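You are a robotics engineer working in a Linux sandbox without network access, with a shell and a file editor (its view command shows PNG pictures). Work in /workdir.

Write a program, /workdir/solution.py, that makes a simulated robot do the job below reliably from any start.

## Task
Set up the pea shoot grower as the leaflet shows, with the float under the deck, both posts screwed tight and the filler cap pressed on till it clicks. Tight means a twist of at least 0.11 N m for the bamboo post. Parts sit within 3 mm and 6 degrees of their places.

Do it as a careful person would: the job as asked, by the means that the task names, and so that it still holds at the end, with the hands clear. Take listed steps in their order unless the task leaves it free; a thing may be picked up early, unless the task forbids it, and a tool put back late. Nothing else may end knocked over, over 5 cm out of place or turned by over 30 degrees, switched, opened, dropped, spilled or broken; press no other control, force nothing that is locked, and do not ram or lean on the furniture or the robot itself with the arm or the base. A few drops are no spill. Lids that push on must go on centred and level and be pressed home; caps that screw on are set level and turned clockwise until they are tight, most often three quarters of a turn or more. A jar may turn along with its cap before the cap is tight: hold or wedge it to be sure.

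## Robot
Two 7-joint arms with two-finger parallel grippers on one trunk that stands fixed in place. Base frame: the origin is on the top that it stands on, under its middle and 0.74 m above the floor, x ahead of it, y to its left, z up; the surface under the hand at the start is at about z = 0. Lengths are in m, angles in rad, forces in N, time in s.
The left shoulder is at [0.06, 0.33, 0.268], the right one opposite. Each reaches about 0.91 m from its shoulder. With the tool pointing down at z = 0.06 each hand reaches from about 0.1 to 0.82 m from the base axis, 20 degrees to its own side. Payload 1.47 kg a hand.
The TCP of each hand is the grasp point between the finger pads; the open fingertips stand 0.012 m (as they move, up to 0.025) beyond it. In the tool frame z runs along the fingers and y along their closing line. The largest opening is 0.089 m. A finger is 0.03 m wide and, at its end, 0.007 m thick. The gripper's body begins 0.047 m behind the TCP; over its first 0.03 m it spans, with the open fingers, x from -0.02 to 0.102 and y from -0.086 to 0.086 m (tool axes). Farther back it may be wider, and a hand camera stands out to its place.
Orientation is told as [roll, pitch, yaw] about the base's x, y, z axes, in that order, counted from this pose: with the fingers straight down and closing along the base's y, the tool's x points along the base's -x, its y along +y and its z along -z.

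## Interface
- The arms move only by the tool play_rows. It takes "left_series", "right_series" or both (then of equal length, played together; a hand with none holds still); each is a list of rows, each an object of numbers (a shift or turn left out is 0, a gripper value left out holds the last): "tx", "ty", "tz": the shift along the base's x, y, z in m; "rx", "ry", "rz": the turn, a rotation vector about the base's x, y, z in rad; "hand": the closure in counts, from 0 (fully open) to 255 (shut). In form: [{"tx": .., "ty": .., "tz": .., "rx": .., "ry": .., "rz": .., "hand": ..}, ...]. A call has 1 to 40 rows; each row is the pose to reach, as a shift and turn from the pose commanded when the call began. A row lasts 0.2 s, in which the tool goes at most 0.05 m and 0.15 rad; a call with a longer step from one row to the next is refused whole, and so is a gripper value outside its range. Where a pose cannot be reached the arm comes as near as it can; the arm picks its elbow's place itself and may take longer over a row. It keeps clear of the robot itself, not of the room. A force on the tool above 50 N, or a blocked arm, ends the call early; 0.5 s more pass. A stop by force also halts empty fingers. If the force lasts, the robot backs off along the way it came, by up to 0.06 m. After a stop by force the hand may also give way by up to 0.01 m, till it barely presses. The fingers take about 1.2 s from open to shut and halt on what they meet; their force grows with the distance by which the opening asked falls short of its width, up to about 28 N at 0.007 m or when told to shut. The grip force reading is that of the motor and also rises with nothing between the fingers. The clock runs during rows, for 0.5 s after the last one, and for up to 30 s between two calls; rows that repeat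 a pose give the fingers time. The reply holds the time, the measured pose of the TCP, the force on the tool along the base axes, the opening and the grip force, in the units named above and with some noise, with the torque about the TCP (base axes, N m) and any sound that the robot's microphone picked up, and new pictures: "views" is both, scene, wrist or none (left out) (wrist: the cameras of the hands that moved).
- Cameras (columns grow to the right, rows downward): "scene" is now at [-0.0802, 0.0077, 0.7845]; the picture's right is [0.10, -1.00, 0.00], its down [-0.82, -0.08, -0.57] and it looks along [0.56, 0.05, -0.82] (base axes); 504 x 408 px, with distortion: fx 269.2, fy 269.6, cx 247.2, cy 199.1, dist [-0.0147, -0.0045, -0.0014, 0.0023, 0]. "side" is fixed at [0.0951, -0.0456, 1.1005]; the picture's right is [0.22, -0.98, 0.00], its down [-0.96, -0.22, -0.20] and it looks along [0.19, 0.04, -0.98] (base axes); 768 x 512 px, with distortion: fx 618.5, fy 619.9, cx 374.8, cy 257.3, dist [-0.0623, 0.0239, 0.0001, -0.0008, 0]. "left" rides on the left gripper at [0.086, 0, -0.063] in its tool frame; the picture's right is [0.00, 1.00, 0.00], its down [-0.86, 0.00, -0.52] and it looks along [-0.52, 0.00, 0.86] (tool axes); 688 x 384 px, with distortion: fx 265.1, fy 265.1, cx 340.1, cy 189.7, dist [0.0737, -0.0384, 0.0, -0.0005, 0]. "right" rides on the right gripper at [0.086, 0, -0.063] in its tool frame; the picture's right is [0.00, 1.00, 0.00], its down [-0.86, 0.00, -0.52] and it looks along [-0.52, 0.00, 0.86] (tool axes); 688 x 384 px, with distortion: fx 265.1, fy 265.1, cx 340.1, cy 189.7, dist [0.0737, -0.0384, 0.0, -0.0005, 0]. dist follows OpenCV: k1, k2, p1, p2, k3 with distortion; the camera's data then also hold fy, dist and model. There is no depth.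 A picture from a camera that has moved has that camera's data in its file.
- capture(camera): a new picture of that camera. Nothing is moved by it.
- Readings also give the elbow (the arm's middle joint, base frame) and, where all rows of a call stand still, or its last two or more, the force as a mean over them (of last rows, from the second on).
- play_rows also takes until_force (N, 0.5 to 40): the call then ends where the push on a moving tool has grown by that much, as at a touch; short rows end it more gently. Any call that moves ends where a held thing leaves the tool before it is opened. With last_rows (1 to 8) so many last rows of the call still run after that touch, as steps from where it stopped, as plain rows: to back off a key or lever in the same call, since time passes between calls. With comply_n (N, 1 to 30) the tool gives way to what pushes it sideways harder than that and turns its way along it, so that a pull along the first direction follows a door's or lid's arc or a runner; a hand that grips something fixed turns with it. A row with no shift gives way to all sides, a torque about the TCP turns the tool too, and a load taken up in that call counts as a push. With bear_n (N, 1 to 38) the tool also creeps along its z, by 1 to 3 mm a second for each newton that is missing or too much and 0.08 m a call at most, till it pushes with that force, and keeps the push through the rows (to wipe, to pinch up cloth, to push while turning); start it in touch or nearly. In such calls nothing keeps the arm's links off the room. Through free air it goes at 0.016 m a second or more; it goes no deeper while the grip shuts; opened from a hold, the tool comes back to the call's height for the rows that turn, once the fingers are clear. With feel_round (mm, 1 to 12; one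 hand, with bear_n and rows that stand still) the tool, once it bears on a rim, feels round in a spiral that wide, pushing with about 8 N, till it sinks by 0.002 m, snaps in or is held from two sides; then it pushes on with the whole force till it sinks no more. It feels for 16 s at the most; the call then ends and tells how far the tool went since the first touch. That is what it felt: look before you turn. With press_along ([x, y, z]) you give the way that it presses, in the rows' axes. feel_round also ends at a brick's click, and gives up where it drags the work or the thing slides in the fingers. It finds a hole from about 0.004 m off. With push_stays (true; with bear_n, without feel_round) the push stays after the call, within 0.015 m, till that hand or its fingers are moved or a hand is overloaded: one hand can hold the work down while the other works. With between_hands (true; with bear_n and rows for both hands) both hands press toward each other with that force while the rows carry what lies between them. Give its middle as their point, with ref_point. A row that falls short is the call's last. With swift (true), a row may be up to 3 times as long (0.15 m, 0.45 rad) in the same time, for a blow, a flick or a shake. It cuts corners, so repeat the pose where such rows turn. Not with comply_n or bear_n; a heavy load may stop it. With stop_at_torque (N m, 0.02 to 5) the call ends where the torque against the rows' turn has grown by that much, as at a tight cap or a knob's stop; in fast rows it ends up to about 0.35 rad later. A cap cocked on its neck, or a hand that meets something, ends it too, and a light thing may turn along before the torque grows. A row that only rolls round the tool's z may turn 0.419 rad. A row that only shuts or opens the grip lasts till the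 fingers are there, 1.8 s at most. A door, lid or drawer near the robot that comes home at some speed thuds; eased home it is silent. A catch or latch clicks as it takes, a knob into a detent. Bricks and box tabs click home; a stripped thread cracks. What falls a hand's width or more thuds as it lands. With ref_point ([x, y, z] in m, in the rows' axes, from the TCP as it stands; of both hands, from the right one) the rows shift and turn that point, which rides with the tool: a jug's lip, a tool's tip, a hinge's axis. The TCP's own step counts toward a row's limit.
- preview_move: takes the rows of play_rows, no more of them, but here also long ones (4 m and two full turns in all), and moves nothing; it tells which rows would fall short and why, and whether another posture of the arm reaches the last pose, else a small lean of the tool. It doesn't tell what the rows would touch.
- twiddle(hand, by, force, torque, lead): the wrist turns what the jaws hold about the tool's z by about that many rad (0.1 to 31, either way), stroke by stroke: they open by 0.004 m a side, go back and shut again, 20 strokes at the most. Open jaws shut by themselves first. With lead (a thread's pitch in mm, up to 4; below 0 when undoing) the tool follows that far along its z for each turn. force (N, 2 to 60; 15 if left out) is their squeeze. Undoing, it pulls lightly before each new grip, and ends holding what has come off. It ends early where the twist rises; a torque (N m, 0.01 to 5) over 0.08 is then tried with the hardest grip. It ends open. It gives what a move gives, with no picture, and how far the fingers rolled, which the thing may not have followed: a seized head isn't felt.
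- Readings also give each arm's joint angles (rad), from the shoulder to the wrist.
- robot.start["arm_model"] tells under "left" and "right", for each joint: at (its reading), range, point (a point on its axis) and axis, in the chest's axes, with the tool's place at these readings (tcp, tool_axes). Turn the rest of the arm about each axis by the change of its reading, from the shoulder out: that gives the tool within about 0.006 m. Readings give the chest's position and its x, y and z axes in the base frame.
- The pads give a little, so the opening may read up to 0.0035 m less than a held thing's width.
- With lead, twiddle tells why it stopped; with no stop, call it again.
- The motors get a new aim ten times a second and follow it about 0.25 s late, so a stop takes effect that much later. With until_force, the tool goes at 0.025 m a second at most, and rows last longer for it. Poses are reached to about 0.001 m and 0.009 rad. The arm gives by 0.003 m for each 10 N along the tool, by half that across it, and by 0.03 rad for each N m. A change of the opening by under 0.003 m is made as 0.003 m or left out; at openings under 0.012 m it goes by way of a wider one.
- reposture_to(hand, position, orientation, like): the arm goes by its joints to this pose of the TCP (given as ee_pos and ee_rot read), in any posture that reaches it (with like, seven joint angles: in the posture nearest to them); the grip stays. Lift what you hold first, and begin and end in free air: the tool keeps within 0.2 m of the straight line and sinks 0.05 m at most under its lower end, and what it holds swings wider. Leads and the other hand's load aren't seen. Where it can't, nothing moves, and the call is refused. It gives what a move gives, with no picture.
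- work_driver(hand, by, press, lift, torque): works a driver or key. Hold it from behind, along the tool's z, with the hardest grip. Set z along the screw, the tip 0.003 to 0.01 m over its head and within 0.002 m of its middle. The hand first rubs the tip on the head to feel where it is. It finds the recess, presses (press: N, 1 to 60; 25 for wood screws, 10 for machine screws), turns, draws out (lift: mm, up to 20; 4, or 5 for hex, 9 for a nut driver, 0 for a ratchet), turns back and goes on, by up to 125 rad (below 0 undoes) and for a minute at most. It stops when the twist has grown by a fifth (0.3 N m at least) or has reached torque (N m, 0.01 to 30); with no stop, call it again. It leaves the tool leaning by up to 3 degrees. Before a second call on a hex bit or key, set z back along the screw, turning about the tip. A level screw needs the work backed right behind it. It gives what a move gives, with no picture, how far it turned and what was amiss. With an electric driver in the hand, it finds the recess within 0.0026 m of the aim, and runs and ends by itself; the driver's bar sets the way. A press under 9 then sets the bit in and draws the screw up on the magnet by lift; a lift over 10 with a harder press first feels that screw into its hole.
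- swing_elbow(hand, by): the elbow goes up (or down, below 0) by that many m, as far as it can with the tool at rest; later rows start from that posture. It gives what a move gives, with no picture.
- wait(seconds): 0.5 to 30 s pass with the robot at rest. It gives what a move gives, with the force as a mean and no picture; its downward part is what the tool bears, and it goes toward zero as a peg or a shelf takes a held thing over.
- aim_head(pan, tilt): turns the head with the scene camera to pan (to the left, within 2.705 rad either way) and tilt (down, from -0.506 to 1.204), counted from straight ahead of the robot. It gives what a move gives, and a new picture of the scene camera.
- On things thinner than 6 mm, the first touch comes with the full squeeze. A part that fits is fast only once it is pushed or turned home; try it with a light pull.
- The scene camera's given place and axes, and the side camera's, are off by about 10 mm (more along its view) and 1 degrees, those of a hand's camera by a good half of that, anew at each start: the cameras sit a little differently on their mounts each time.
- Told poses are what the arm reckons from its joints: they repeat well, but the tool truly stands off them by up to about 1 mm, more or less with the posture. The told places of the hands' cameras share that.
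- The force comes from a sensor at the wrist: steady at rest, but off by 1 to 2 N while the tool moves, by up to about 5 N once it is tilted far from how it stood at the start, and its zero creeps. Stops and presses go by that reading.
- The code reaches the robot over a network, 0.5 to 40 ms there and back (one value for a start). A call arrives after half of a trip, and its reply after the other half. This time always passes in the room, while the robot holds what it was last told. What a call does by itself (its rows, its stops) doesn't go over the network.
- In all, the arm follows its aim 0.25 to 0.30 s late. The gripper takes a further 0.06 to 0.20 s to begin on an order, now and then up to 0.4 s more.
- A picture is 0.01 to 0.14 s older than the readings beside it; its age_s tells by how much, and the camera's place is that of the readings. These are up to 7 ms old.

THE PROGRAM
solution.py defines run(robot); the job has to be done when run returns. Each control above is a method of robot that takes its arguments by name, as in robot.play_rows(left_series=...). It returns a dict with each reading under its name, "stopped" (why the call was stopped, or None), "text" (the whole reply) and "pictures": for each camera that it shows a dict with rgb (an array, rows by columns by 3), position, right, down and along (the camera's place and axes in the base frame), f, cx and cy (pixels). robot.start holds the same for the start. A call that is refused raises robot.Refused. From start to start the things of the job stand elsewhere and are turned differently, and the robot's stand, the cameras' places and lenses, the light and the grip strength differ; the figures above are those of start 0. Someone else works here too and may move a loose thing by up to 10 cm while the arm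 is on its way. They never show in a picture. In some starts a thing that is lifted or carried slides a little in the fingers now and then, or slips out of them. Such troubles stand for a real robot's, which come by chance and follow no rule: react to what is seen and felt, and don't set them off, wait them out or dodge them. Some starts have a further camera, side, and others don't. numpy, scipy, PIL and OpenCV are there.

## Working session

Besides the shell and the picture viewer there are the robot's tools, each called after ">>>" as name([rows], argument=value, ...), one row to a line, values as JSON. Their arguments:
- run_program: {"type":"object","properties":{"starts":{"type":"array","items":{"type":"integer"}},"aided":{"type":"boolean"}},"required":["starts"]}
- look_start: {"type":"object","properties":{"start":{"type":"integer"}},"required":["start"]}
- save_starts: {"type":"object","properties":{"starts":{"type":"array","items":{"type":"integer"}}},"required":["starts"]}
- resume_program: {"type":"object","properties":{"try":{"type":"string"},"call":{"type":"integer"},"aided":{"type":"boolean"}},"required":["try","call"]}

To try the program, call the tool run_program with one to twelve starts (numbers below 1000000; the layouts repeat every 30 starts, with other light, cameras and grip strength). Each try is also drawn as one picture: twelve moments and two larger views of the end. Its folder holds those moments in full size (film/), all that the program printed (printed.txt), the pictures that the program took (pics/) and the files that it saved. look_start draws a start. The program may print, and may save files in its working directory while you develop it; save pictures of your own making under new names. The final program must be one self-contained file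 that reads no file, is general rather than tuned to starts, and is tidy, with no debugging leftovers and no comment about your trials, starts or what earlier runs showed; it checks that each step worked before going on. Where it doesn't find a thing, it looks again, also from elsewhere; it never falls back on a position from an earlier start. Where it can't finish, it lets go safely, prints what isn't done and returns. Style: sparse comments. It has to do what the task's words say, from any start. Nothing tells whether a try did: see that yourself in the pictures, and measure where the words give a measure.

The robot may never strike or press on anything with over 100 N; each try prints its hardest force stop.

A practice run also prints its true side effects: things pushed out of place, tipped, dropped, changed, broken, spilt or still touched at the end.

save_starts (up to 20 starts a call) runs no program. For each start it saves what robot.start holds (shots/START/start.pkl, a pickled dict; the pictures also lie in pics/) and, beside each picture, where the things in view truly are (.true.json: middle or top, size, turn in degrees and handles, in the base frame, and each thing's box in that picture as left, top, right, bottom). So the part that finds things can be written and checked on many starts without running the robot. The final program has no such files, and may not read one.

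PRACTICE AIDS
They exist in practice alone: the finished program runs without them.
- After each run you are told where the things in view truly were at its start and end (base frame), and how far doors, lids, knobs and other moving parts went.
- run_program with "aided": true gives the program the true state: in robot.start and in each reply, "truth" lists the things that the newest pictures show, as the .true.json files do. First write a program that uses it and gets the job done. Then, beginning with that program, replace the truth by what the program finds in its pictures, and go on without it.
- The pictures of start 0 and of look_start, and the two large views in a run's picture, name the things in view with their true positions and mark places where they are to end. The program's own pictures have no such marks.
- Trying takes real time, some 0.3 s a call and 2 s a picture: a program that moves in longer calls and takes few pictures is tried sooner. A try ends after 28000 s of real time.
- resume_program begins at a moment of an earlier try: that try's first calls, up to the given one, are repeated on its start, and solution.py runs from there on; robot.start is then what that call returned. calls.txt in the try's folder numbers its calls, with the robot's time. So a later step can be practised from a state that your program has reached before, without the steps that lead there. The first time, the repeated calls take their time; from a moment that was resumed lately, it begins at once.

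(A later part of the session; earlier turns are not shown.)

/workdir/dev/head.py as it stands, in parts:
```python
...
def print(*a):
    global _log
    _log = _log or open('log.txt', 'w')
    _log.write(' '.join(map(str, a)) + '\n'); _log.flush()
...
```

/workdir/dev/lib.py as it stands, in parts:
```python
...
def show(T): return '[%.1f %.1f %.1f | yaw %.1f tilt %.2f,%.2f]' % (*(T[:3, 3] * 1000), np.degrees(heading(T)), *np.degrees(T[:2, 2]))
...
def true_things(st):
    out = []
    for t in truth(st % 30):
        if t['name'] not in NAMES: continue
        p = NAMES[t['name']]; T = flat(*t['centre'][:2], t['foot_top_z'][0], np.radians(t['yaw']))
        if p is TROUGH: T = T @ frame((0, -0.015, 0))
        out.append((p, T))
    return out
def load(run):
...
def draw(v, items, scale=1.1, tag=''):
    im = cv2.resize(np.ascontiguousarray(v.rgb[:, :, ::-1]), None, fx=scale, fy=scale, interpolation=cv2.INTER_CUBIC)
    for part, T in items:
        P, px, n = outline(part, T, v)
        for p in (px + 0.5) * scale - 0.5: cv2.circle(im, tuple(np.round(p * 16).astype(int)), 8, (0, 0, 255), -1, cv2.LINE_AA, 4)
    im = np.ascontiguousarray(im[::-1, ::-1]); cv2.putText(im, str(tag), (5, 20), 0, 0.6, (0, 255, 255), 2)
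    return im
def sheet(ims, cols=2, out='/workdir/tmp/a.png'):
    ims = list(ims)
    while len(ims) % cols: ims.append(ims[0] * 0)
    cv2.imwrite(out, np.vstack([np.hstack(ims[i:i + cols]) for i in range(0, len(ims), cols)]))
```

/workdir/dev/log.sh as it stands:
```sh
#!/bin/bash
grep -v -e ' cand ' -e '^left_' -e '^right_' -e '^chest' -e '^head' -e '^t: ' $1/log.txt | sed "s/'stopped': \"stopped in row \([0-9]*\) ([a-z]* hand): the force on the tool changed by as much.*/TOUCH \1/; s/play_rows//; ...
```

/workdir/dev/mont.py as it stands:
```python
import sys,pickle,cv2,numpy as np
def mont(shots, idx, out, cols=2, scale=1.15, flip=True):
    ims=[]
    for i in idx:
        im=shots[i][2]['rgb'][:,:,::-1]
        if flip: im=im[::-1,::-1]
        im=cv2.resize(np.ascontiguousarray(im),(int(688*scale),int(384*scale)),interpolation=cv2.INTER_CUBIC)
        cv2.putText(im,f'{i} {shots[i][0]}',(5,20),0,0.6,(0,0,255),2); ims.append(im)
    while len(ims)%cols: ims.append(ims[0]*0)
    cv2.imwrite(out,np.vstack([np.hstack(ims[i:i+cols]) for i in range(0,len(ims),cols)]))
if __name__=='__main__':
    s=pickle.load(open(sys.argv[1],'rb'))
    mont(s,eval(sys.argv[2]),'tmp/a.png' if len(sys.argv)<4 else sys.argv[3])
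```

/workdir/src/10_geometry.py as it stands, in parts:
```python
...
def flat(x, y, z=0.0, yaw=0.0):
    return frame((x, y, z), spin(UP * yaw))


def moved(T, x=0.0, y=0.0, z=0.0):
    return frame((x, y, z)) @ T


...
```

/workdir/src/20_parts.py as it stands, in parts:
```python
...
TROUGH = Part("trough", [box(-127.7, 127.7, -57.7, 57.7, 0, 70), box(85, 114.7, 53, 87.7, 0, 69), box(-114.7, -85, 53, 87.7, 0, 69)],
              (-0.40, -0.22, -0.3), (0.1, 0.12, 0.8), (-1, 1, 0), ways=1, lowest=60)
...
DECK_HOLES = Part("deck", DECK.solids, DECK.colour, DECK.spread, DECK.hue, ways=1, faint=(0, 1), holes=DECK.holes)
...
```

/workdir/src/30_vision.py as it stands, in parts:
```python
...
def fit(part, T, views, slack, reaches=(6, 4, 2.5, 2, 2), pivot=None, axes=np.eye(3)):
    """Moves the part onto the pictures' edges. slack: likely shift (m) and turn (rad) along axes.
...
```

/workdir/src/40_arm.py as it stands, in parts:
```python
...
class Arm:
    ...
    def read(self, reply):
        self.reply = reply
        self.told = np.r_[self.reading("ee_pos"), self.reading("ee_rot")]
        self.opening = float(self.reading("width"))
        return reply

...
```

View /workdir/start0/pics/000_side.png

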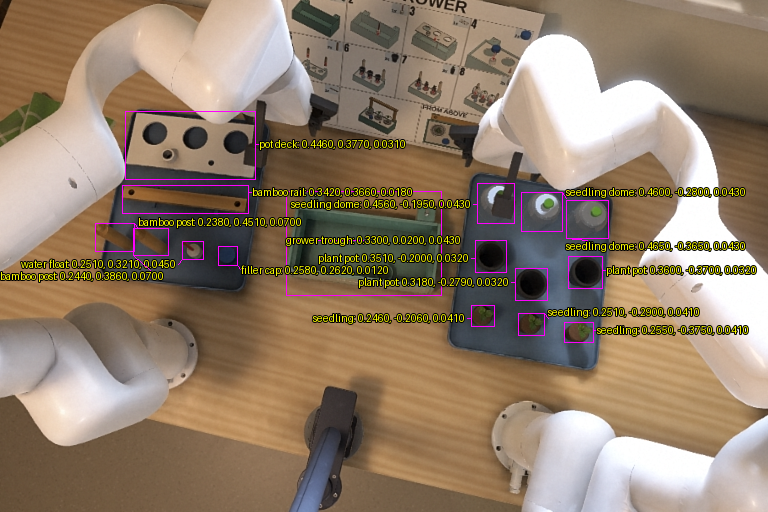

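```bash
cd /workdir && ls runs/014_start0 runs/014_start0/film | head -40; dev/log.sh runs/014_start0 | cut -c1-230 | head -130
```

```text
runs/014_start0:
calls.txt
film
film.png
log.txt
pics
printed.txt
shots.pkl
solution.py

runs/014_start0/film:
00_303s.png
01_319s.png
02_337s.png
03_356s.png
04_375s.png
05_401s.png
06_401s.png
07_428s.png
08_456s.png
09_485s.png
10_511s.png
11_516s.png
#101 t306  {L: 2} -> [0.3963, -0.0743, 0.2656] [-0.005, 0.005, -0.41] F [0.9, 0.2, -0.2] M [-0.03, 0.12, 0.0] w 0.0323 0.1  
#102 t309  {L: 13} -> [0.3598, 0.4011, 0.3304] [-0.004, 0.0, 0.6] F [0.5, 0.5, -0.2] M [-0.06, 0.09, -0.01] w 0.0323 0.0  
#103 t314  {R: 23} -> [0.2712, 0.0157, 0.1735] [-0.002, 0.497, -3.051] F [0.47, 0.21, 0.42] M [0.0, 0.07, 0.03] w 0.0888 0.0  
  view 0 right bias [ 1.1  0.2  0.5 -1.1 -1.8  0.1]
  trough [317.1 20.0 0.0 | yaw -84.8 tilt 0.00,0.00] share 0.62 moved [1.1236 0.2663]
  deck [-0.3 0.6 64.0 | yaw -0.1 tilt 0.00,0.00] share 0.56
== pot
  plan 1.08 [353.3 -204.0 75.9 | yaw 105.0 tilt 4.38,-16.36] [320.9 97.5 95.0 | yaw 20.2 tilt -15.89,-5.84]
#105 t319  {R: 22} -> [0.3516, -0.2045, 0.1061] [0.0, -0.295, 1.833] F [0.69, 0.52, 0.24] M [-0.06, 0.05, 0.04] w 0.072 0.1  
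  view 1 right bias [ 1.   0.2  0.3 -0.6 -1.5 -0.4]
  close look [352.0 -199.5 4.1 | yaw 0.0 tilt 0.00,0.00] share 0.52
#106 t320  {R: 1} -> [0.352, -0.2035, 0.0944] [-0.002, -0.306, 1.833] F [0.4, 0.3, 0.8] M [-0.08, 0.04, 0.04] w 0.072 0.0  
#107 t322  {R: 5, 'until_force': 4} -> [0.3518, -0.2036, 0.0752] [0.002, -0.295, 1.832] F [0.5, 0.3, 0.8] M [-0.09, 0.05, 0.05] w 0.072 0.0  
#108 t324  {R: 2} -> [0.3516, -0.2037, 0.0751] [0.002, -0.295, 1.832] F [0.53, 0.24, 1.13] M [-0.08, 0.05, 0.04] w 0.0528 27.0  
#109 t330  {R: 30} -> [0.3347, -0.039, 0.2406] [0.004, -0.303, -1.752] F [-1.6, -0.6, -0.5] M [0.07, -0.23, 0.07] w 0.0528 27.1  
#110 t336  {R: 25} -> [0.3195, 0.0977, 0.1492] [-0.003, -0.3, 0.347] F [0.35, 0.48, -0.13] M [-0.03, 0.07, 0.02] w 0.0528 27.0  
  view 2 right bias [ 0.7  0.1  0.5 -2.4 -0.5  0.2]
  in hand [-0.1 0.6 0.3 | yaw -0.0 tilt 0.21,-0.78] share 0.57
  trough [319.0 20.5 0.0 | yaw -84.6 tilt 0.00,0.00] share 0.89 moved [1.941  0.4938]
  deck [0.8 -0.2 64.0 | yaw -0.0 tilt 0.00,0.00] share 0.60
#111 t337  {R: 1} -> [0.3214, 0.0968, 0.1493] [0.0, -0.283, 0.347] F [0.0, 0.2, 0.4] M [-0.04, 0.02, 0.01] w 0.0528 27.1  
#112 t345  {R: 40, 'until_force': 3.5} -> [0.3215, 0.0968, 0.0962] [0.0, -0.283, 0.345] F [0.2, -0.1, 1.0] M [-0.02, 0.05, 0.02] w 0.0528 27.0  {TOUCH 38
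  lowered to [0.2 0.3 2.7 | yaw -0.5 tilt -0.14,-0.19]
#113 t346  {R: 2} -> [0.3215, 0.0968, 0.0961] [0.0, -0.283, 0.345] F [0.27, 0.13, 0.59] M [-0.03, 0.07, 0.03] w 0.0616 0.1  
#114 t348  {R: 4} -> [0.3217, 0.0963, 0.1466] [0.0, -0.283, 0.347] F [0.04, -0.04, 0.57] M [-0.02, 0.04, 0.01] w 0.0616 0.0  
  view 3 right bias [ 0.7  0.2  0.6 -0.7 -0.6 -0.6]
  check [-0.4 0.7 1.1 | yaw 0.0 tilt 0.00,0.11] 0.42294182483955994
== pot
  plan 0.03 [319.2 -278.9 72.2 | yaw -165.0 tilt 0.00,0.00] [332.8 21.0 91.2 | yaw -174.7 tilt 0.00,0.00]
  preview right hand would fall short: row 7, 8 (row 7: joint 2, 7 at its end (1 is at the shoulder); short by 0.021 m and 2.286 rad; another posture of the arm reaches the last pose)
  plan 0.03 [319.2 -278.9 72.2 | yaw 180.0 tilt 0.00,0.00] [332.8 21.0 91.2 | yaw -174.7 tilt 0.00,0.00]
  preview right hand would fall short: row 8, 9 (row 8: joint 2, 7 at its end (1 is at the shoulder); short by 0.016 m and 2.025 rad; another posture of the arm reaches the last pose)
  plan 0.03 [319.2 -278.9 72.2 | yaw -150.0 tilt 0.00,0.00] [332.8 21.0 91.2 | yaw -174.7 tilt 0.00,0.00]
#118 t354  {R: 26} -> [0.3184, -0.2532, 0.2072] [0.007, -0.017, -2.375] F [-0.4, 0.0, 0.1] M [-0.01, -0.07, 0.01] w 0.0715 0.0  
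#119 t356  {R: 9} -> [0.3184, -0.2796, 0.1033] [-0.004, 0.002, -2.618] F [0.09, 0.17, -0.06] M [-0.05, -0.05, 0.01] w 0.0715 0.0  
  view 4 right bias [ 0.9  0.2  0.5 -2.2 -0.9 -0.9]
  close look [318.8 -278.8 4.4 | yaw 0.0 tilt 0.00,0.00] share 0.89
#120 t357  {R: 1} -> [0.3177, -0.2785, 0.091] [-0.004, 0.0, -2.618] F [-0.4, 0.3, 0.5] M [-0.05, -0.06, 0.01] w 0.0715 0.1  
#121 t358  {R: 5, 'until_force': 4} -> [0.3181, -0.279, 0.0722] [-0.002, 0.0, -2.618] F [-0.3, 0.2, 0.6] M [-0.04, -0.05, 0.02] w 0.0715 0.1  
#122 t360  {R: 2} -> [0.318, -0.2789, 0.0721] [-0.002, 0.0, -2.618] F [-0.31, 0.11, 0.75] M [-0.03, -0.03, 0.02] w 0.0541 27.1  
#123 t365  {R: 21} -> [0.3322, 0.0202, 0.1453] [-0.006, 0.002, -3.049] F [-0.19, 0.53, -0.05] M [-0.04, -0.03, 0.01] w 0.0541 27.1  
  view 5 right bias [ 0.9  0.1  0.4 -2.1 -0.8 -1. ]
  in hand [-0.1 -0.1 0.4 | yaw -0.0 tilt 0.48,0.35] share 0.81
  trough [316.2 20.4 0.0 | yaw -84.7 tilt 0.00,0.00] share 0.40 moved [-2.8519 -0.0807]
  deck [1.6 0.5 64.0 | yaw -0.1 tilt 0.00,0.00] share 0.73
#124 t365  {R: 1} -> [0.3285, 0.0198, 0.1453] [-0.005, 0.011, -3.049] F [-0.4, 0.3, 0.4] M [-0.04, -0.06, 0.01] w 0.0541 27.3  
#125 t373  {R: 39, 'until_force': 3.5} -> [0.33, 0.0202, 0.0929] [-0.004, 0.011, -3.049] F [-0.4, -0.2, 0.8] M [-0.03, -0.06, 0.01] w 0.0541 27.0  {TOUCH 38
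  lowered to [-0.3 0.6 2.5 | yaw 60.2 tilt 0.06,-0.09]
#126 t375  {R: 2} -> [0.3296, 0.0203, 0.0928] [-0.004, 0.011, -3.049] F [-0.22, 0.09, 0.46] M [-0.03, -0.04, 0.01] w 0.0621 0.0  
#127 t376  {R: 4} -> [0.3293, 0.0204, 0.1427] [-0.004, 0.011, -3.049] F [-0.35, -0.16, 0.68] M [-0.04, -0.06, 0.02] w 0.0621 0.1  
  view 6 right bias [ 1.   0.1  0.4 -0.4 -0.4 -0.7]
  check [-0.5 -0.7 1.1 | yaw 0.0 tilt -0.25,0.22] 0.7755102040816326
== seedling
  plan 1.12 [251.8 -204.3 72.4 | yaw -165.0 tilt 16.36,4.38] [319.2 96.9 108.9 | yaw 5.1 tilt -16.86,-1.52]
#129 t380  {R: 14} -> [0.2504, -0.2048, 0.1286] [-0.003, -0.3, -2.877] F [-0.3, 0.21, -0.23] M [0.02, -0.12, 0.0] w 0.0541 0.0  
  view 7 right bias [ 0.9  0.3  0.3 -1.2 -0.9  1. ]
  close look [247.0 -205.3 4.3 | yaw 0.0 tilt 0.00,0.00] share 1.00
#130 t380  {R: 1} -> [0.2507, -0.2045, 0.1163] [-0.002, -0.302, -2.875] F [-0.7, 0.2, 0.5] M [-0.03, -0.13, 0.02] w 0.0541 0.0  
#131 t383  {R: 11, 'until_force': 4} -> [0.2506, -0.2045, 0.0728] [-0.002, -0.302, -2.885] F [-0.5, -0.1, 0.5] M [0.01, -0.1, 0.0] w 0.0541 0.0  
#132 t385  {R: 2} -> [0.2512, -0.2043, 0.0736] [-0.004, -0.303, -2.883] F [-0.65, -0.21, 1.98] M [0.01, -0.04, 0.01] w 0.0253 26.9  
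#133 t391  {R: 28} -> [0.3117, 0.07, 0.1772] [0.002, -0.299, -0.154] F [0.2, 0.3, 0.1] M [-0.04, 0.04, 0.01] w 0.0208 28.1  
#134 t393  {R: 7} -> [0.3183, 0.0971, 0.1589] [0.0, -0.297, 0.087] F [0.08, 0.33, 0.08] M [-0.03, 0.02, 0.02] w 0.0208 27.9  
  view 8 right bias [ 1.   0.1  0.3 -1.6  0.1  0.3]
  in hand [0.0 0.0 0.0 | yaw 0.0 tilt 0.00,-0.00] share 0.00
  trough [319.2 19.9 0.0 | yaw -84.7 tilt 0.00,0.00] share 0.73 moved [ 3.0168 -0.4884]
  deck [2.4 0.1 64.0 | yaw -0.1 tilt 0.00,0.00] share 0.88
#135 t394  {R: 1} -> [0.3207, 0.0951, 0.1586] [0.0, -0.305, 0.087] F [0.0, 0.5, 0.4] M [-0.07, 0.02, 0.0] w 0.0208 28.0  
#136 t401  {R: 33, 'until_force': 3.5} -> [0.3194, 0.0948, 0.1102] [-0.002, -0.305, 0.087] F [0.1, 0.3, 0.3] M [-0.05, 0.03, 0.01] w 0.0208 28.2  
  lowered to [0.7 -0.7 0.4 | yaw -105.0 tilt -0.06,-0.14]
#137 t402  {R: 2} -> [0.3194, 0.0948, 0.1102] [-0.002, -0.305, 0.087] F [0.17, 0.21, 0.49] M [-0.02, 0.03, 0.02] w 0.0435 0.0  
#138 t403  {R: 4} -> [0.3197, 0.0945, 0.1601] [0.002, -0.307, 0.087] F [-0.02, -0.04, 0.68] M [-0.03, 0.0, 0.01] w 0.0435 0.0  
  view 9 right bias [ 0.6  0.4  0.3 -1.6 -0.7  0.3]
  check [0.0 0.0 0.0 | yaw 0.0 tilt 0.00,0.00] 0.0
== seedling
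  plan 0.69 [253.9 -289.8 70.6 | yaw -165.0 tilt 8.27,2.22] [335.7 19.6 107.3 | yaw -159.9 tilt 8.04,2.95]
#140 t409  {R: 23} -> [0.2573, -0.2667, 0.1285] [0.0, -0.159, -2.644] F [-0.5, 0.0, 0.0] M [-0.01, -0.08, 0.02] w 0.0536 0.1  
#141 t410  {R: 4} -> [0.253, -0.2895, 0.126] [0.002, -0.153, -2.878] F [-0.44, 0.1, 0.38] M [-0.02, -0.07, 0.01] w 0.0536 0.1  
  view 10 right bias [ 1.   0.3  0.  -0.4 -0.1 -0. ]
  close look [251.5 -290.1 4.1 | yaw 0.0 tilt 0.00,0.00] share 1.00
#142 t411  {R: 1} -> [0.253, -0.2893, 0.1145] [0.002, -0.153, -2.878] F [-0.3, -0.3, 0.2] M [0.04, -0.07, 0.01] w 0.0536 0.1  
#143 t414  {R: 12, 'until_force': 4} -> [0.2534, -0.2911, 0.0702] [0.002, -0.155, -2.878] F [-0.3, 0.1, 0.4] M [-0.02, -0.07, 0.01] w 0.0536 0.0  
#144 t415  {R: 2} -> [0.2533, -0.2907, 0.0709] [0.002, -0.155, -2.878] F [-0.44, 0.28, 1.23] M [-0.1, 0.0, 0.01] w 0.0264 23.7  
#145 t420  {R: 21} -> [0.334, 0.0188, 0.1568] [-0.005, -0.145, -2.784] F [-0.23, 0.28, -0.02] M [-0.01, -0.08, 0.02] w 0.0227 23.5  
  view 11 right bias [ 1.4  0.2  0.2 -0.4 -0.6 -0.7]
  in hand [0.0 0.0 0.0 | yaw 0.0 tilt -0.00,0.00] share 0.00
  trough [315.0 20.1 0.0 | yaw -84.7 tilt 0.00,0.00] share 0.62 moved [-4.1715  0.139 ]
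  deck [2.1 1.4 64.0 | yaw 0.1 tilt 0.00,0.00] share 0.88
#146 t421  {R: 1} -> [0.3319, 0.0211, 0.1565] [0.005, -0.159, -2.788] F [-0.1, 0.2, 0.1] M [-0.02, -0.04, 0.0] w 0.0227 24.0  
#147 t428  {R: 33, 'until_force': 3.5} -> [0.3319, 0.0204, 0.1084] [0.005, -0.159, -2.788] F [-0.5, 0.3, 0.3] M [-0.04, -0.09, 0.02] w 0.0227 23.8  
  lowered to [0.1 0.1 1.3 | yaw 89.8 tilt -0.23,0.15]
#148 t429  {R: 2} -> [0.3319, 0.0204, 0.1084] [0.005, -0.157, -2.788] F [-0.54, 0.29, 0.37] M [-0.04, -0.11, 0.02] w 0.0435 0.0  
#149 t430  {R: 4} -> [0.3312, 0.0197, 0.1579] [0.005, -0.157, -2.788] F [-0.62, -0.05, 0.43] M [0.0, -0.07, 0.01] w 0.0435 0.0  
  view 12 right bias [ 1.2  0.2  0.3 -1.8 -0.9  0.9]
  check [0.1 -0.2 0.0 | yaw 0.0 tilt -0.03,-0.01] 0.0886414388196998
== dome
  plan 0.07 [457.0 -194.9 95.3 | yaw -165.0 tilt 0.00,0.00] [323.3 96.6 159.1 | yaw 5.3 tilt 0.00,0.00]
#151 t435  {R: 17} -> [0.4558, -0.195, 0.1294] [0.0, -0.002, -2.878] F [0.22, 0.43, -0.22] M [-0.04, -0.03, 0.01] w 0.0355 0.1  
  view 13 right bias [ 1.2  0.1  0.3  0.  -1.2 -0.3]
  close look [457.1 -194.3 4.4 | yaw 0.0 tilt 0.00,0.00] share 1.00
#152 t435  {R: 1} -> [0.4554, -0.1935, 0.1168] [-0.002, -0.003, -2.878] F [-0.2, 0.1, 0.3] M [-0.02, -0.04, 0.02] w 0.0355 0.1  
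#153 t437  {R: 6, 'until_force': 4} -> [0.4565, -0.1942, 0.0949] [-0.002, -0.002, -2.878] F [-0.1, 0.2, 0.2] M [-0.03, -0.02, 0.01] w 0.0355 0.0  
#154 t439  {R: 2} -> [0.4566, -0.1951, 0.0947] [-0.002, -0.002, -2.878] F [-0.3, 0.1, 0.19] M [-0.03, -0.06, 0.02] w 0.0176 27.4  
#155 t446  {R: 32} -> [0.3333, 0.0728, 0.3195] [-0.004, 0.002, -0.147] F [-0.1, 0.2, -0.2] M [-0.04, -0.03, 0.01] w 0.0176 27.4  
#156 t448  {R: 10} -> [0.3217, 0.096, 0.204] [0.005, 0.002, 0.089] F [-0.36, 0.35, -0.33] M [-0.04, -0.06, 0.02] w 0.0176 28.1  
  view 14 right bias [ 0.6  0.1  0.5 -1.1 -1.2  0.6]
  in hand [-0.0 0.0 0.2 | yaw -0.0 tilt -0.02,-0.01] share 0.70
  trough [318.1 19.2 0.0 | yaw -84.6 tilt 0.00,0.00] share 0.55 moved [ 3.0939 -0.8711]
  deck [1.3 0.4 64.0 | yaw -0.1 tilt 0.00,0.00] share 0.85
#157 t449  {R: 1} -> [0.3252, 0.0974, 0.2044] [-0.003, 0.002, 0.089] F [-0.3, 0.2, 0.1] M [-0.03, -0.06, 0.01] w 0.0176 28.2  
#158 t456  {R: 34, 'until_force': 3.5} -> [0.324, 0.0967, 0.1599] [-0.003, 0.002, 0.089] F [-0.2, -0.2, 0.9] M [0.01, -0.05, 0.01] w 0.0176 28.1  {TOUCH 33
  lowered to [-0.2 -0.4 2.1 | yaw -105.3 tilt -0.14,0.12]
#159 t457  {R: 2} -> [0.324, 0.0967, 0.1598] [-0.003, 0.002, 0.089] F [-0.25, 0.0, 0.42] M [-0.02, -0.06, 0.01] w 0.0259 0.1  
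#160 t459  {R: 4} -> [0.3239, 0.096, 0.2101] [-0.003, 0.0, 0.089] F [-0.43, -0.02, 0.6] M [-0.03, -0.07, 0.01] w 0.0259 0.1  
  view 15 right bias [ 0.8  0.1  0.2 -2.1  0.6  0.1]
  check [-0.2 0.7 0.2 | yaw 0.0 tilt -0.09,0.29] 0.9393939393939394
== dome
  plan 0.01 [461.3 -279.6 95.1 | yaw 180.0 tilt 0.00,0.00] [332.6 19.2 159.1 | yaw -144.7 tilt 0.00,0.00]
  preview right hand would fall short: row 7, 8 (row 7: joint 7 at its end (1 is at the shoulder); short by 0.02 m and 2.059 rad; another posture of the arm reaches the last pose)
  plan 0.01 [461.3 -279.6 95.1 | yaw -165.0 tilt 0.00,0.00] [332.6 19.2 159.1 | yaw -144.7 tilt 0.00,0.00]
#163 t464  {R: 25} -> [0.4501, -0.2504, 0.2477] [-0.002, 0.003, -2.639] F [-0.3, 0.1, 0.2] M [-0.03, -0.05, 0.01] w 0.036 0.1  
#164 t467  {R: 9} -> [0.4608, -0.2796, 0.1291] [-0.002, 0.002, -2.876] F [0.05, 0.54, -0.17] M [-0.06, -0.05, 0.01] w 0.036 0.1  
  view 16 right bias [ 0.8  0.3  0.3 -1.9 -1.2 -0.2]
  close look [461.3 -279.2 4.2 | yaw 0.0 tilt 0.00,0.00] share 1.00
#165 t468  {R: 1} -> [0.46, -0.2795, 0.1169] [0.0, 0.001, -2.875] F [-0.3, 0.3, 0.4] M [-0.05, -0.05, 0.01] w 0.036 0.0  
#166 t469  {R: 6, 'until_force': 4} -> [0.4614, -0.2793, 0.0948] [-0.001, 0.0, -2.885] F [-0.4, 0.2, 0.5] M [-0.03, -0.07, 0.02] w 0.036 0.1  
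#167 t471  {R: 2} -> [0.4614, -0.2794, 0.0948] [0.0, 0.0, -2.885] F [-0.36, 0.11, 0.44] M [-0.05, -0.05, 0.01] w 0.0176 27.9  
#168 t477  {R: 27} -> [0.3318, 0.0186, 0.2033] [0.0, 0.002, -2.527] F [-0.12, 0.29, -0.45] M [-0.06, -0.07, 0.01] w 0.0176 28.4  
  view 17 right bias [ 1.1  0.4  0.4 -0.  -0.8 -0.7]
  in hand [0.1 0.1 -0.1 | yaw -0.0 tilt 0.03,-0.00] share 0.59
  trough [315.8 18.8 0.0 | yaw -84.5 tilt 0.00,0.00] share 0.59 moved [-2.3209 -0.4273]
```

```bash
cd /workdir && python3 dev/mont.py runs/014_start0/shots.pkl "[7,8,9,11]" tmp/a.png; cat runs/014_start0/printed.txt | head -20; cat shots/0/pics/*left*.true.json 2>/dev/null | head -5; ls shots/0 shots/0/pics; cat dev/truth.py
```

```text
real 341 cpu 4
{"time_s": 0.0, "things": [{"name": "grower trough", "centre": [0.33, 0.02, 0.043], "size": [0.256, 0.146, 0.086], "yaw": -85.0, "tilt": 0, "foot_top_z": [0.0, 0.086], "box": [-16, -47, 328, 120]}, {"name": "water float", "centre": [0.251, 0.321, 0.045], "size": [0.024, 0.024, 0.082], "yaw": -84.0, "tilt": 0, "foot_top_z": [0.004, 0.086]}, {"name": "pot deck", "centre": [0.446, 0.377, 0.031], "size": [0.242, 0.102, 0.022], "yaw": -84.0, "tilt": 0, "foot_top_z": [0.02, 0.042], "box": [411, 77, 639, 180]}, {"name": "plant pot", "centre": [0.351, -0.2, 0.032], "size": [0.054, 0.054, 0.056], "yaw": -87.0, "tilt": 0, "foot_top_z": [0.004, 0.06], "box": [-46, 16, 27, 89]}, {"name": "seedling", "centre": [0.246, -0.206, 0.041], "size": [0.036, 0.036, 0.075], "yaw": -87.0, "tilt": 0, "foot_top_z": [0.004, 0.079]}, {"name": "seedling dome", "centre": [0.456, -0.195, 0.043], "size": [0.061, 0.061, 0.078], "yaw": -87.0, "tilt": 0, "foot_top_z": [0.004, 0.082], "box": [-10, 113, 85, 176]}, {"name": "plant pot", "centre": [0.318, -0.279, 0.032], "size": [0.054, 0.054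, 0.056], "yaw": -31.0, "tilt": 0, "foot_top_z": [0.004, 0.06], "box": [-32, 22, -26, 35]}, {"name": "seedling", "centre": [0.251, -0.29, 0.041], "size": [0.036, 0.036, 0.075], "yaw": -87.0, "tilt": 0, "foot_top_z": [0.004, 0.079]}, {"name": "seedling dome", "centre": [0.46, -0.28, 0.043], "size": [0.061, 0.061, 0.078], "yaw": -87.0, "tilt": 0, "foot_top_z": [0.004, 0.082], "box": [-54, 117, 23, 181]}, {"name": "plant pot", "centre": [0.36, -0.37, 0.032], "size": [0.054, 0.054, 0.056], "yaw": -87.0, "tilt": 0, "foot_top_z": [0.004, 0.06]}, {"name": "seedling", "centre": [0.255, -0.375, 0.041], "size": [0.036, 0.036, 0.075], "yaw": -87.0, "tilt": 0, "foot_top_z": [0.004, 0.079]}, {"name": "seedling dome", "centre": [0.465, -0.365, 0.043], "size": [0.061, 0.061, 0.078], "yaw": -87.0, "tilt": 0, "foot_top_z": [0.004, 0.082], "box": [-54, 124, -27, 179]}, {"name": "bamboo rail", "centre": [0.342, 0.366, 0.018], "size": [0.232, 0.024, 0.012], "yaw": -84.0, "tilt": 0, "foot_top_z": [0.012, 0.024], "box": [419, 6, 658, 62]}, {"name": "filler cap", "centre": [0.258, 0.262, 0.012], "size": [0.031, 0.031, 0.015], "yaw": -84.0, "tilt": 0, "foot_top_z": [0.004, 0.019]}, {"name": "bamboo post", "centre": [0.238, 0.451, 0.07], "size": [0.022, 0.022, 0.132], "yaw": -84.0, "tilt": 0, "foot_top_z": [0.004, 0.136]}, {"name": "bamboo post", "centre": [0.244, 0.386, 0.07], "size": [0.022, 0.022, 0.132], "yaw": -84.0, "tilt": 0, "foot_top_z": [0.004, 0.136]}]}shots/0:
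pics
start.pkl

shots/0/pics:
000_left.json
000_left.png
000_left.true.json
000_right.json
000_right.png
000_right.true.json
000_scene.json
000_scene.png
000_scene.true.json
000_side.json
000_side.png
000_side.true.json
import json,glob,numpy as np
def truth(s):
    out=[]
    for f in glob.glob(f'/workdir/shots/{s}/pics/*.true.json'):
        for t in json.load(open(f))['things']:
            if not any(t['name']==o['name'] and t['centre']==o['centre'] for o in out): out.append(t)
    return out
```

View /workdir/tmp/a.png

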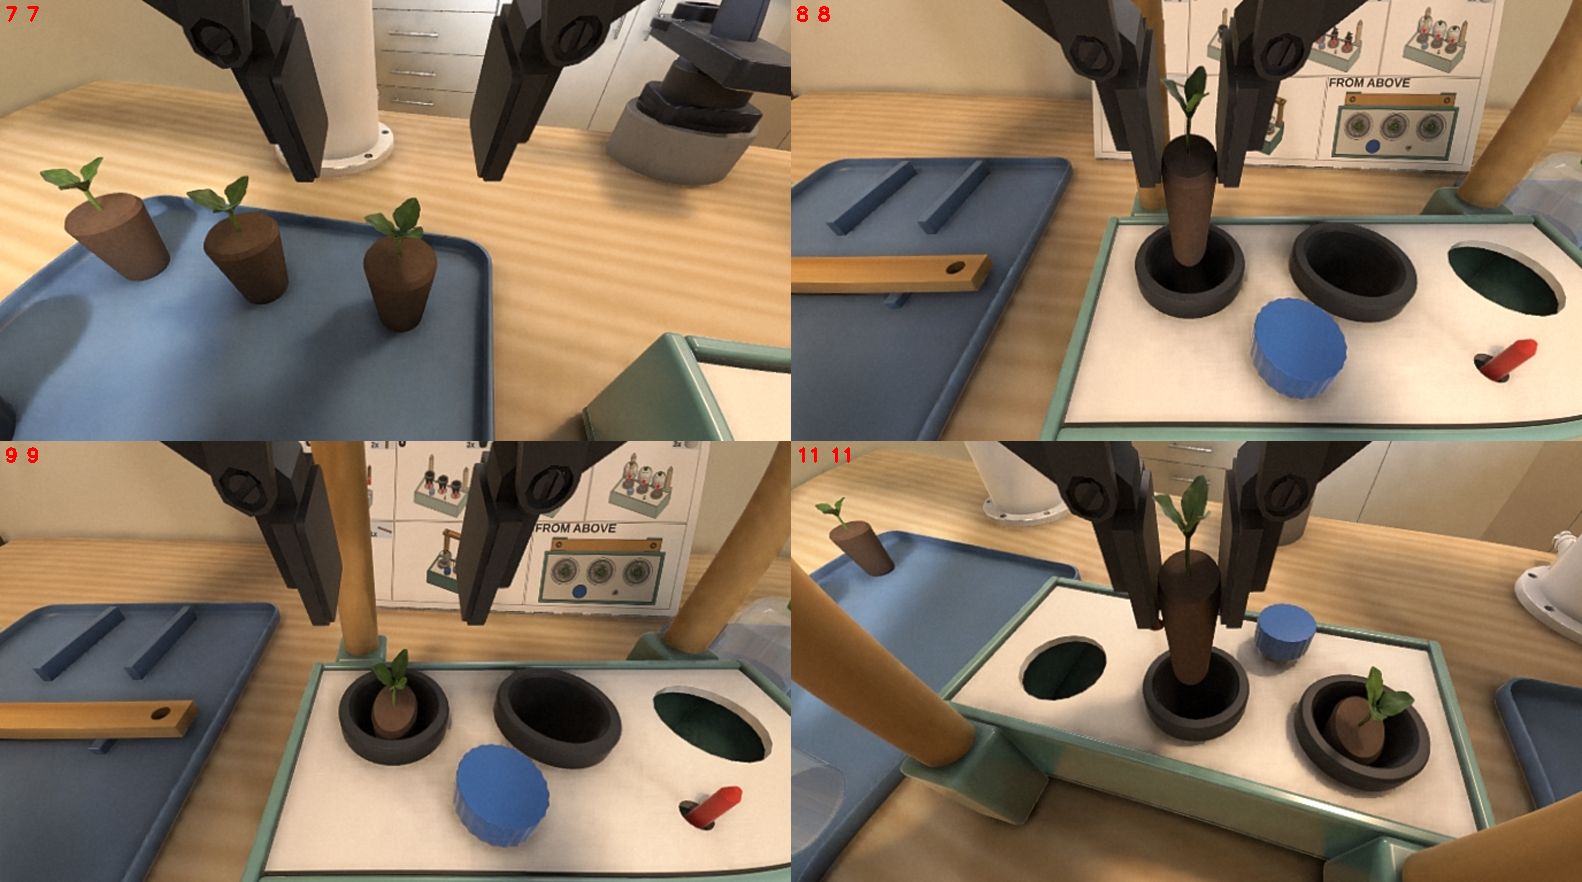

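```bash
cd /workdir && cat > tmp/c3.py <<'E'
exec(open('/workdir/dev/lib.py').read())
V = load('014_start0')
TT = true_things(0)[0][1]
print(show(TT))
T0 = flat(0.3166, 0.0195, 0, np.radians(-84.8))
ims = []
for i in (0, 2, 5, 8, 11, 14, 17, 20):
    v = V[i]
    T, s = fit(TROUGH, T0, [v], [.002, .002, 0, 0, 0, .01], (6, 4, 2.5, 2))
    D, sd = fit(DECK_HOLES, moved(T0, z=0.064), [v], [.002, .002, 0, 0, 0, .01], (6, 4, 2.5, 2))
    D2, sd2 = fit(DECK_HOLES, moved(T0, z=0.064), [v], [.002, .002, .002, 0, 0, .01], (6, 4, 2.5, 2))
    print(i, 'eye', v.eye * 1000, show(T), round(s, 2), show(D), round(sd, 2), show(D2), round(sd2, 2))
    if i in (0, 5, 8, 11): ims.append(draw(v, [(TROUGH, T0), (DECK_HOLES, moved(T0, z=0.064))], 1.15, i))
sheet(ims)
E
python3 tmp/c3.py; grep -n MOUNT runs/01[01]*/log.txt
```

```text
[315.1 18.7 0.0 | yaw -85.0 tilt 0.00,0.00]
0 eye [313.26  21.2  265.76] [317.1 20.0 0.0 | yaw -84.8 tilt 0.00,0.00] 0.57 [317.3 18.8 64.0 | yaw -84.9 tilt 0.00,0.00] 0.55 [317.2 19.4 66.7 | yaw -84.8 tilt 0.00,0.00] 0.85
2 eye [231.82  64.44 184.15] [319.0 20.5 0.0 | yaw -84.6 tilt 0.00,0.00] 0.62 [318.7 19.6 64.0 | yaw -84.8 tilt 0.00,0.00] 0.46 [317.0 19.7 66.1 | yaw -84.8 tilt 0.00,0.00] 0.74
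5 eye [412.61  28.94 206.7 ] [314.4 20.3 0.0 | yaw -84.8 tilt 0.00,0.00] 0.34 [317.0 18.9 64.0 | yaw -85.0 tilt 0.00,0.00] 0.37 [318.0 19.5 65.8 | yaw -84.8 tilt 0.00,0.00] 0.5
8 eye [225.37  87.47 193.92] [319.3 19.9 0.0 | yaw -84.7 tilt 0.00,0.00] 0.64 [316.3 19.2 64.0 | yaw -84.8 tilt 0.00,0.00] 0.25 [317.0 18.8 65.4 | yaw -84.1 tilt 0.00,0.00] 0.44
11 eye [417.4   50.95 205.68] [314.6 20.1 0.0 | yaw -84.8 tilt 0.00,0.00] 0.44 [317.2 18.2 64.0 | yaw -84.8 tilt 0.00,0.00] 0.36 [317.6 18.8 64.9 | yaw -84.7 tilt 0.00,0.00] 0.38
14 eye [242.69  87.16 265.39] [318.3 19.2 0.0 | yaw -84.6 tilt 0.00,0.00] 0.5 [317.5 17.6 64.0 | yaw -84.1 tilt 0.00,0.00] 0.44 [316.9 18.6 65.4 | yaw -84.0 tilt 0.00,0.00] 0.43
17 eye [397.29  66.41 264.69] [315.7 18.8 0.0 | yaw -84.5 tilt 0.00,0.00] 0.52 [317.3 18.0 64.0 | yaw -84.8 tilt 0.00,0.00] 0.37 [317.5 18.6 65.1 | yaw -84.7 tilt 0.00,0.00] 0.36
20 eye [400.56 -89.57 307.19] [315.9 19.1 0.0 | yaw -84.9 tilt 0.00,0.00] 0.69 [315.7 19.4 64.0 | yaw -84.9 tilt 0.00,0.00] 0.43 [315.9 19.2 64.8 | yaw -84.9 tilt 0.00,0.00] 0.45
runs/010_start1/log.txt:22:MOUNT left [-4.9293  1.5244  2.9249  1.3423 -0.5509 -0.9888] 0.16842557317882867 2494
runs/010_start1/log.txt:44:MOUNT right [-0.3631 -1.556  -2.1587  5.3675 -1.2074 -0.337 ] 0.17439804759423128 2371
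runs/010_start19/log.txt:23:MOUNT left [ -2.0369  -2.7307 -11.5303  -8.091    2.529   -5.1643] 0.13548760987384023 2752
runs/010_start19/log.txt:45:MOUNT right [-2.067   3.5149  9.7933  9.1023 -3.0191  7.9871] 0.1651226428778375 1918
runs/010_start27/log.txt:22:MOUNT left [ 2.6818 -0.8812  9.9649  2.6201  0.2612  3.9812] 0.16930505789496123 2286
runs/010_start27/log.txt:44:MOUNT right [  5.2303   3.0595  -2.5205 -12.2977   8.6952 -12.1901] 0.2114722828428173 2013
runs/011_start0/log.txt:22:MOUNT right [-1.5787  3.8912  4.9167 -3.258  11.313   1.8817] 0.1958180882395041 2216
runs/011_start0/log.txt:62:MOUNT left [-1.117  -5.9488 -9.3239  7.2747  4.4094  5.2375] 0.17252966607646206 3015
```

View /workdir/tmp/a.png

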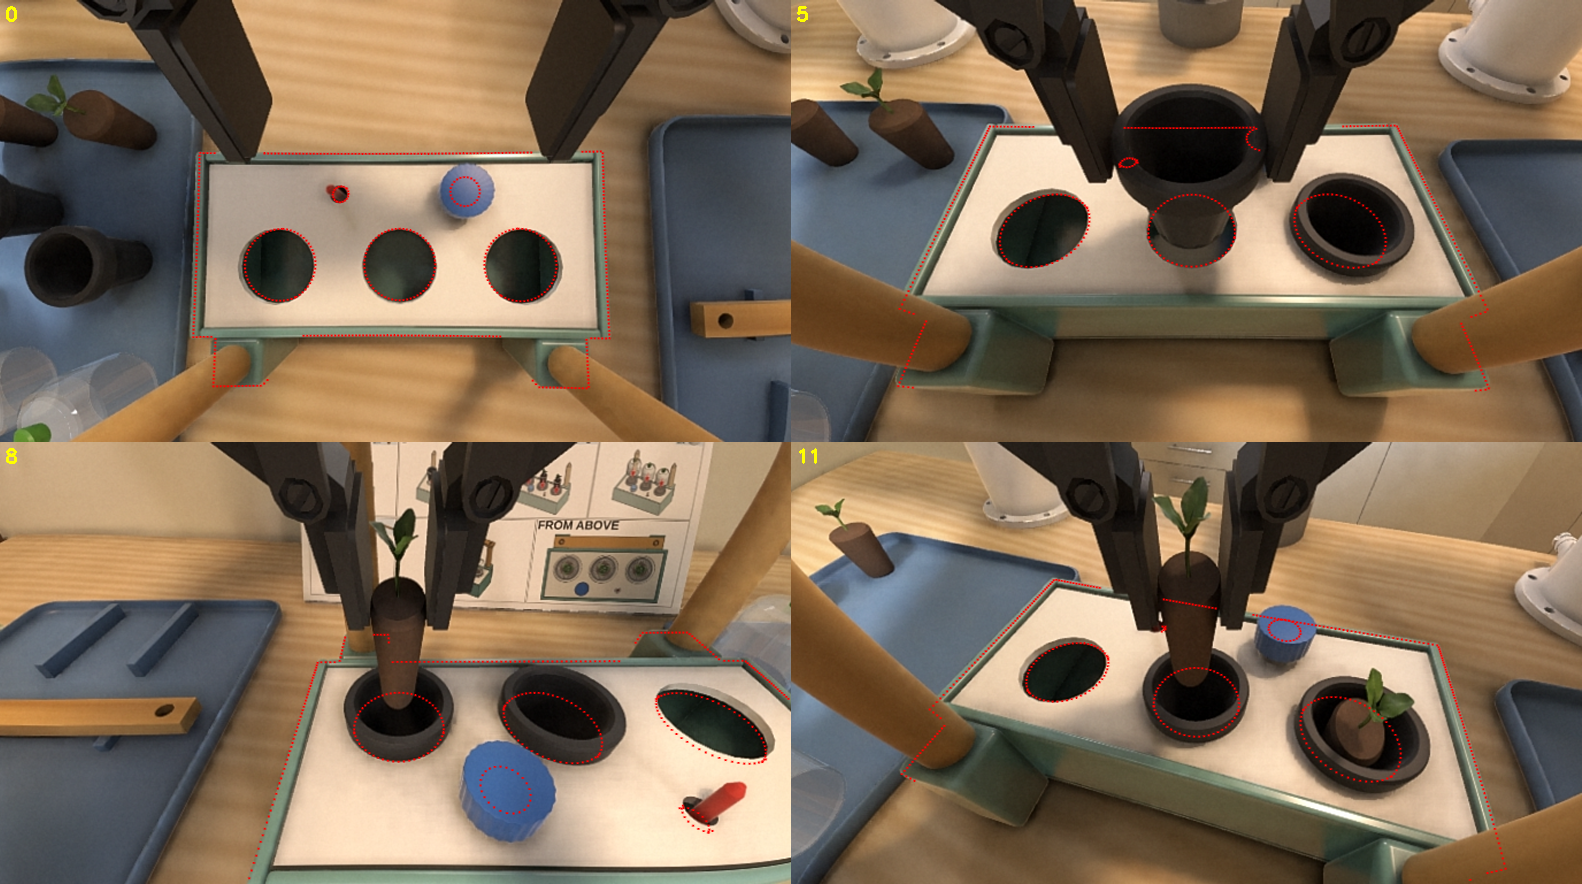

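```bash
cd /workdir && ls runs/014_start0/pics | head -8; ls runs/014_start0/pics | wc -l; for r in 011_start0 012_start0 013_start0 014_start0; do echo $r; grep -e '^  view' -e '^  trough' -e '^  deck' -e '^==' runs/$r/log.txt | cut -c1-70 | sed 's/bias.*//; s/tilt.*//' | tr '\n' ' ' | cut -c1-1500; echo; done
```

```text
133_left.json
133_left.png
136_right.json
136_right.png
138_right.json
138_right.png
144_right.json
144_right.png
48
011_start0
  view 0 right    view 1 right    view 2 right    view 3 right    view 4 right    view 5 right    view 6 right    view 7 right    view 8 right    view 9 right    view 10 left    view 11 left    view 12 left    view 13 left    view 14 left    view 15 left    view 16 left    view 17 left    view 18 left    view 19 left    view 20 left    trough [315.5 19.6 0.0 | yaw -84.7  == float   view 21 left    view 22 left    trough [315.2 20.0 0.0 | yaw -84.8    view 23 left    view 24 left    trough [315.5 19.6 0.0 | yaw -84.7  == deck   view 25 left    view 26 left    trough [314.9 19.3 0.0 | yaw -84.8    view 27 left    view 28 left    trough [315.6 19.8 0.0 | yaw -84.8    deck [-0.6 -0.2 60.0 | yaw 0.1  == filler cap   view 29 left    view 30 left    trough [315.4 20.4 0.0 | yaw -85.1    deck [-1.1 -0.2 60.0 | yaw 0.1    view 31 left    view 32 left    trough [316.0 19.8 0.0 | yaw -84.7    deck [-1.4 0.5 60.0 | yaw 0.0  

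012_start0
  view 0 left    trough [315.9 19.7 0.0 | yaw -84.7    deck [-0.6 0.6 64.0 | yaw 0.0    view 1 left    view 2 left    trough [314.7 19.5 0.0 | yaw -84.9    deck [-0.4 1.1 64.0 | yaw 0.0    view 3 left    view 4 left    view 5 left    view 6 left    trough [315.7 19.7 0.0 | yaw -84.9    deck [-0.5 0.8 64.0 | yaw 0.0    view 7 left    view 8 left    trough [315.4 19.9 0.0 | yaw -85.0    deck [-0.2 0.8 64.0 | yaw 0.0    view 9 left    view 10 left    view 11 left    view 12 left    trough [316.5 19.2 0.0 | yaw -85.0    deck [-0.6 0.7 64.0 | yaw 0.0  

013_start0
  view 0 left    view 1 left  

014_start0
  view 0 right    trough [317.1 20.0 0.0 | yaw -84.8    deck [-0.3 0.6 64.0 | yaw -0.1  == pot   view 1 right    view 2 right    trough [319.0 20.5 0.0 | yaw -84.6    deck [0.8 -0.2 64.0 | yaw -0.0    view 3 right  == pot   view 4 right    view 5 right    trough [316.2 20.4 0.0 | yaw -84.7    deck [1.6 0.5 64.0 | yaw -0.1    view 6 right  == seedling   view 7 right    view 8 right    trough [319.2 19.9 0.0 | yaw -84.7    deck [2.4 0.1 64.0 | yaw -0.1    view 9 right  == seedling   view 10 right    view 11 right    trough [315.0 20.1 0.0 | yaw -84.7    deck [2.1 1.4 64.0 | yaw 0.1    view 12 right  == dome   view 13 right    view 14 right    trough [318.1 19.2 0.0 | yaw -84.6    deck [1.3 0.4 64.0 | yaw -0.1    view 15 right  == dome   view 16 right    view 17 right    trough [315.8 18.8 0.0 | yaw -84.5    deck [1.1 1.0 64.0 | yaw -0.0    view 18 right  == rail   view 19 left    view 20 left    trough [315.8 19.1 0.0 | yaw -84.8    deck [0.5 0.7 64.0 | yaw -0.1    view 21 left    view 22 left    trough [316.4 19.3 0.0 | yaw -84.8    deck [0.1 0.8 64.0 | yaw -0.0  
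```

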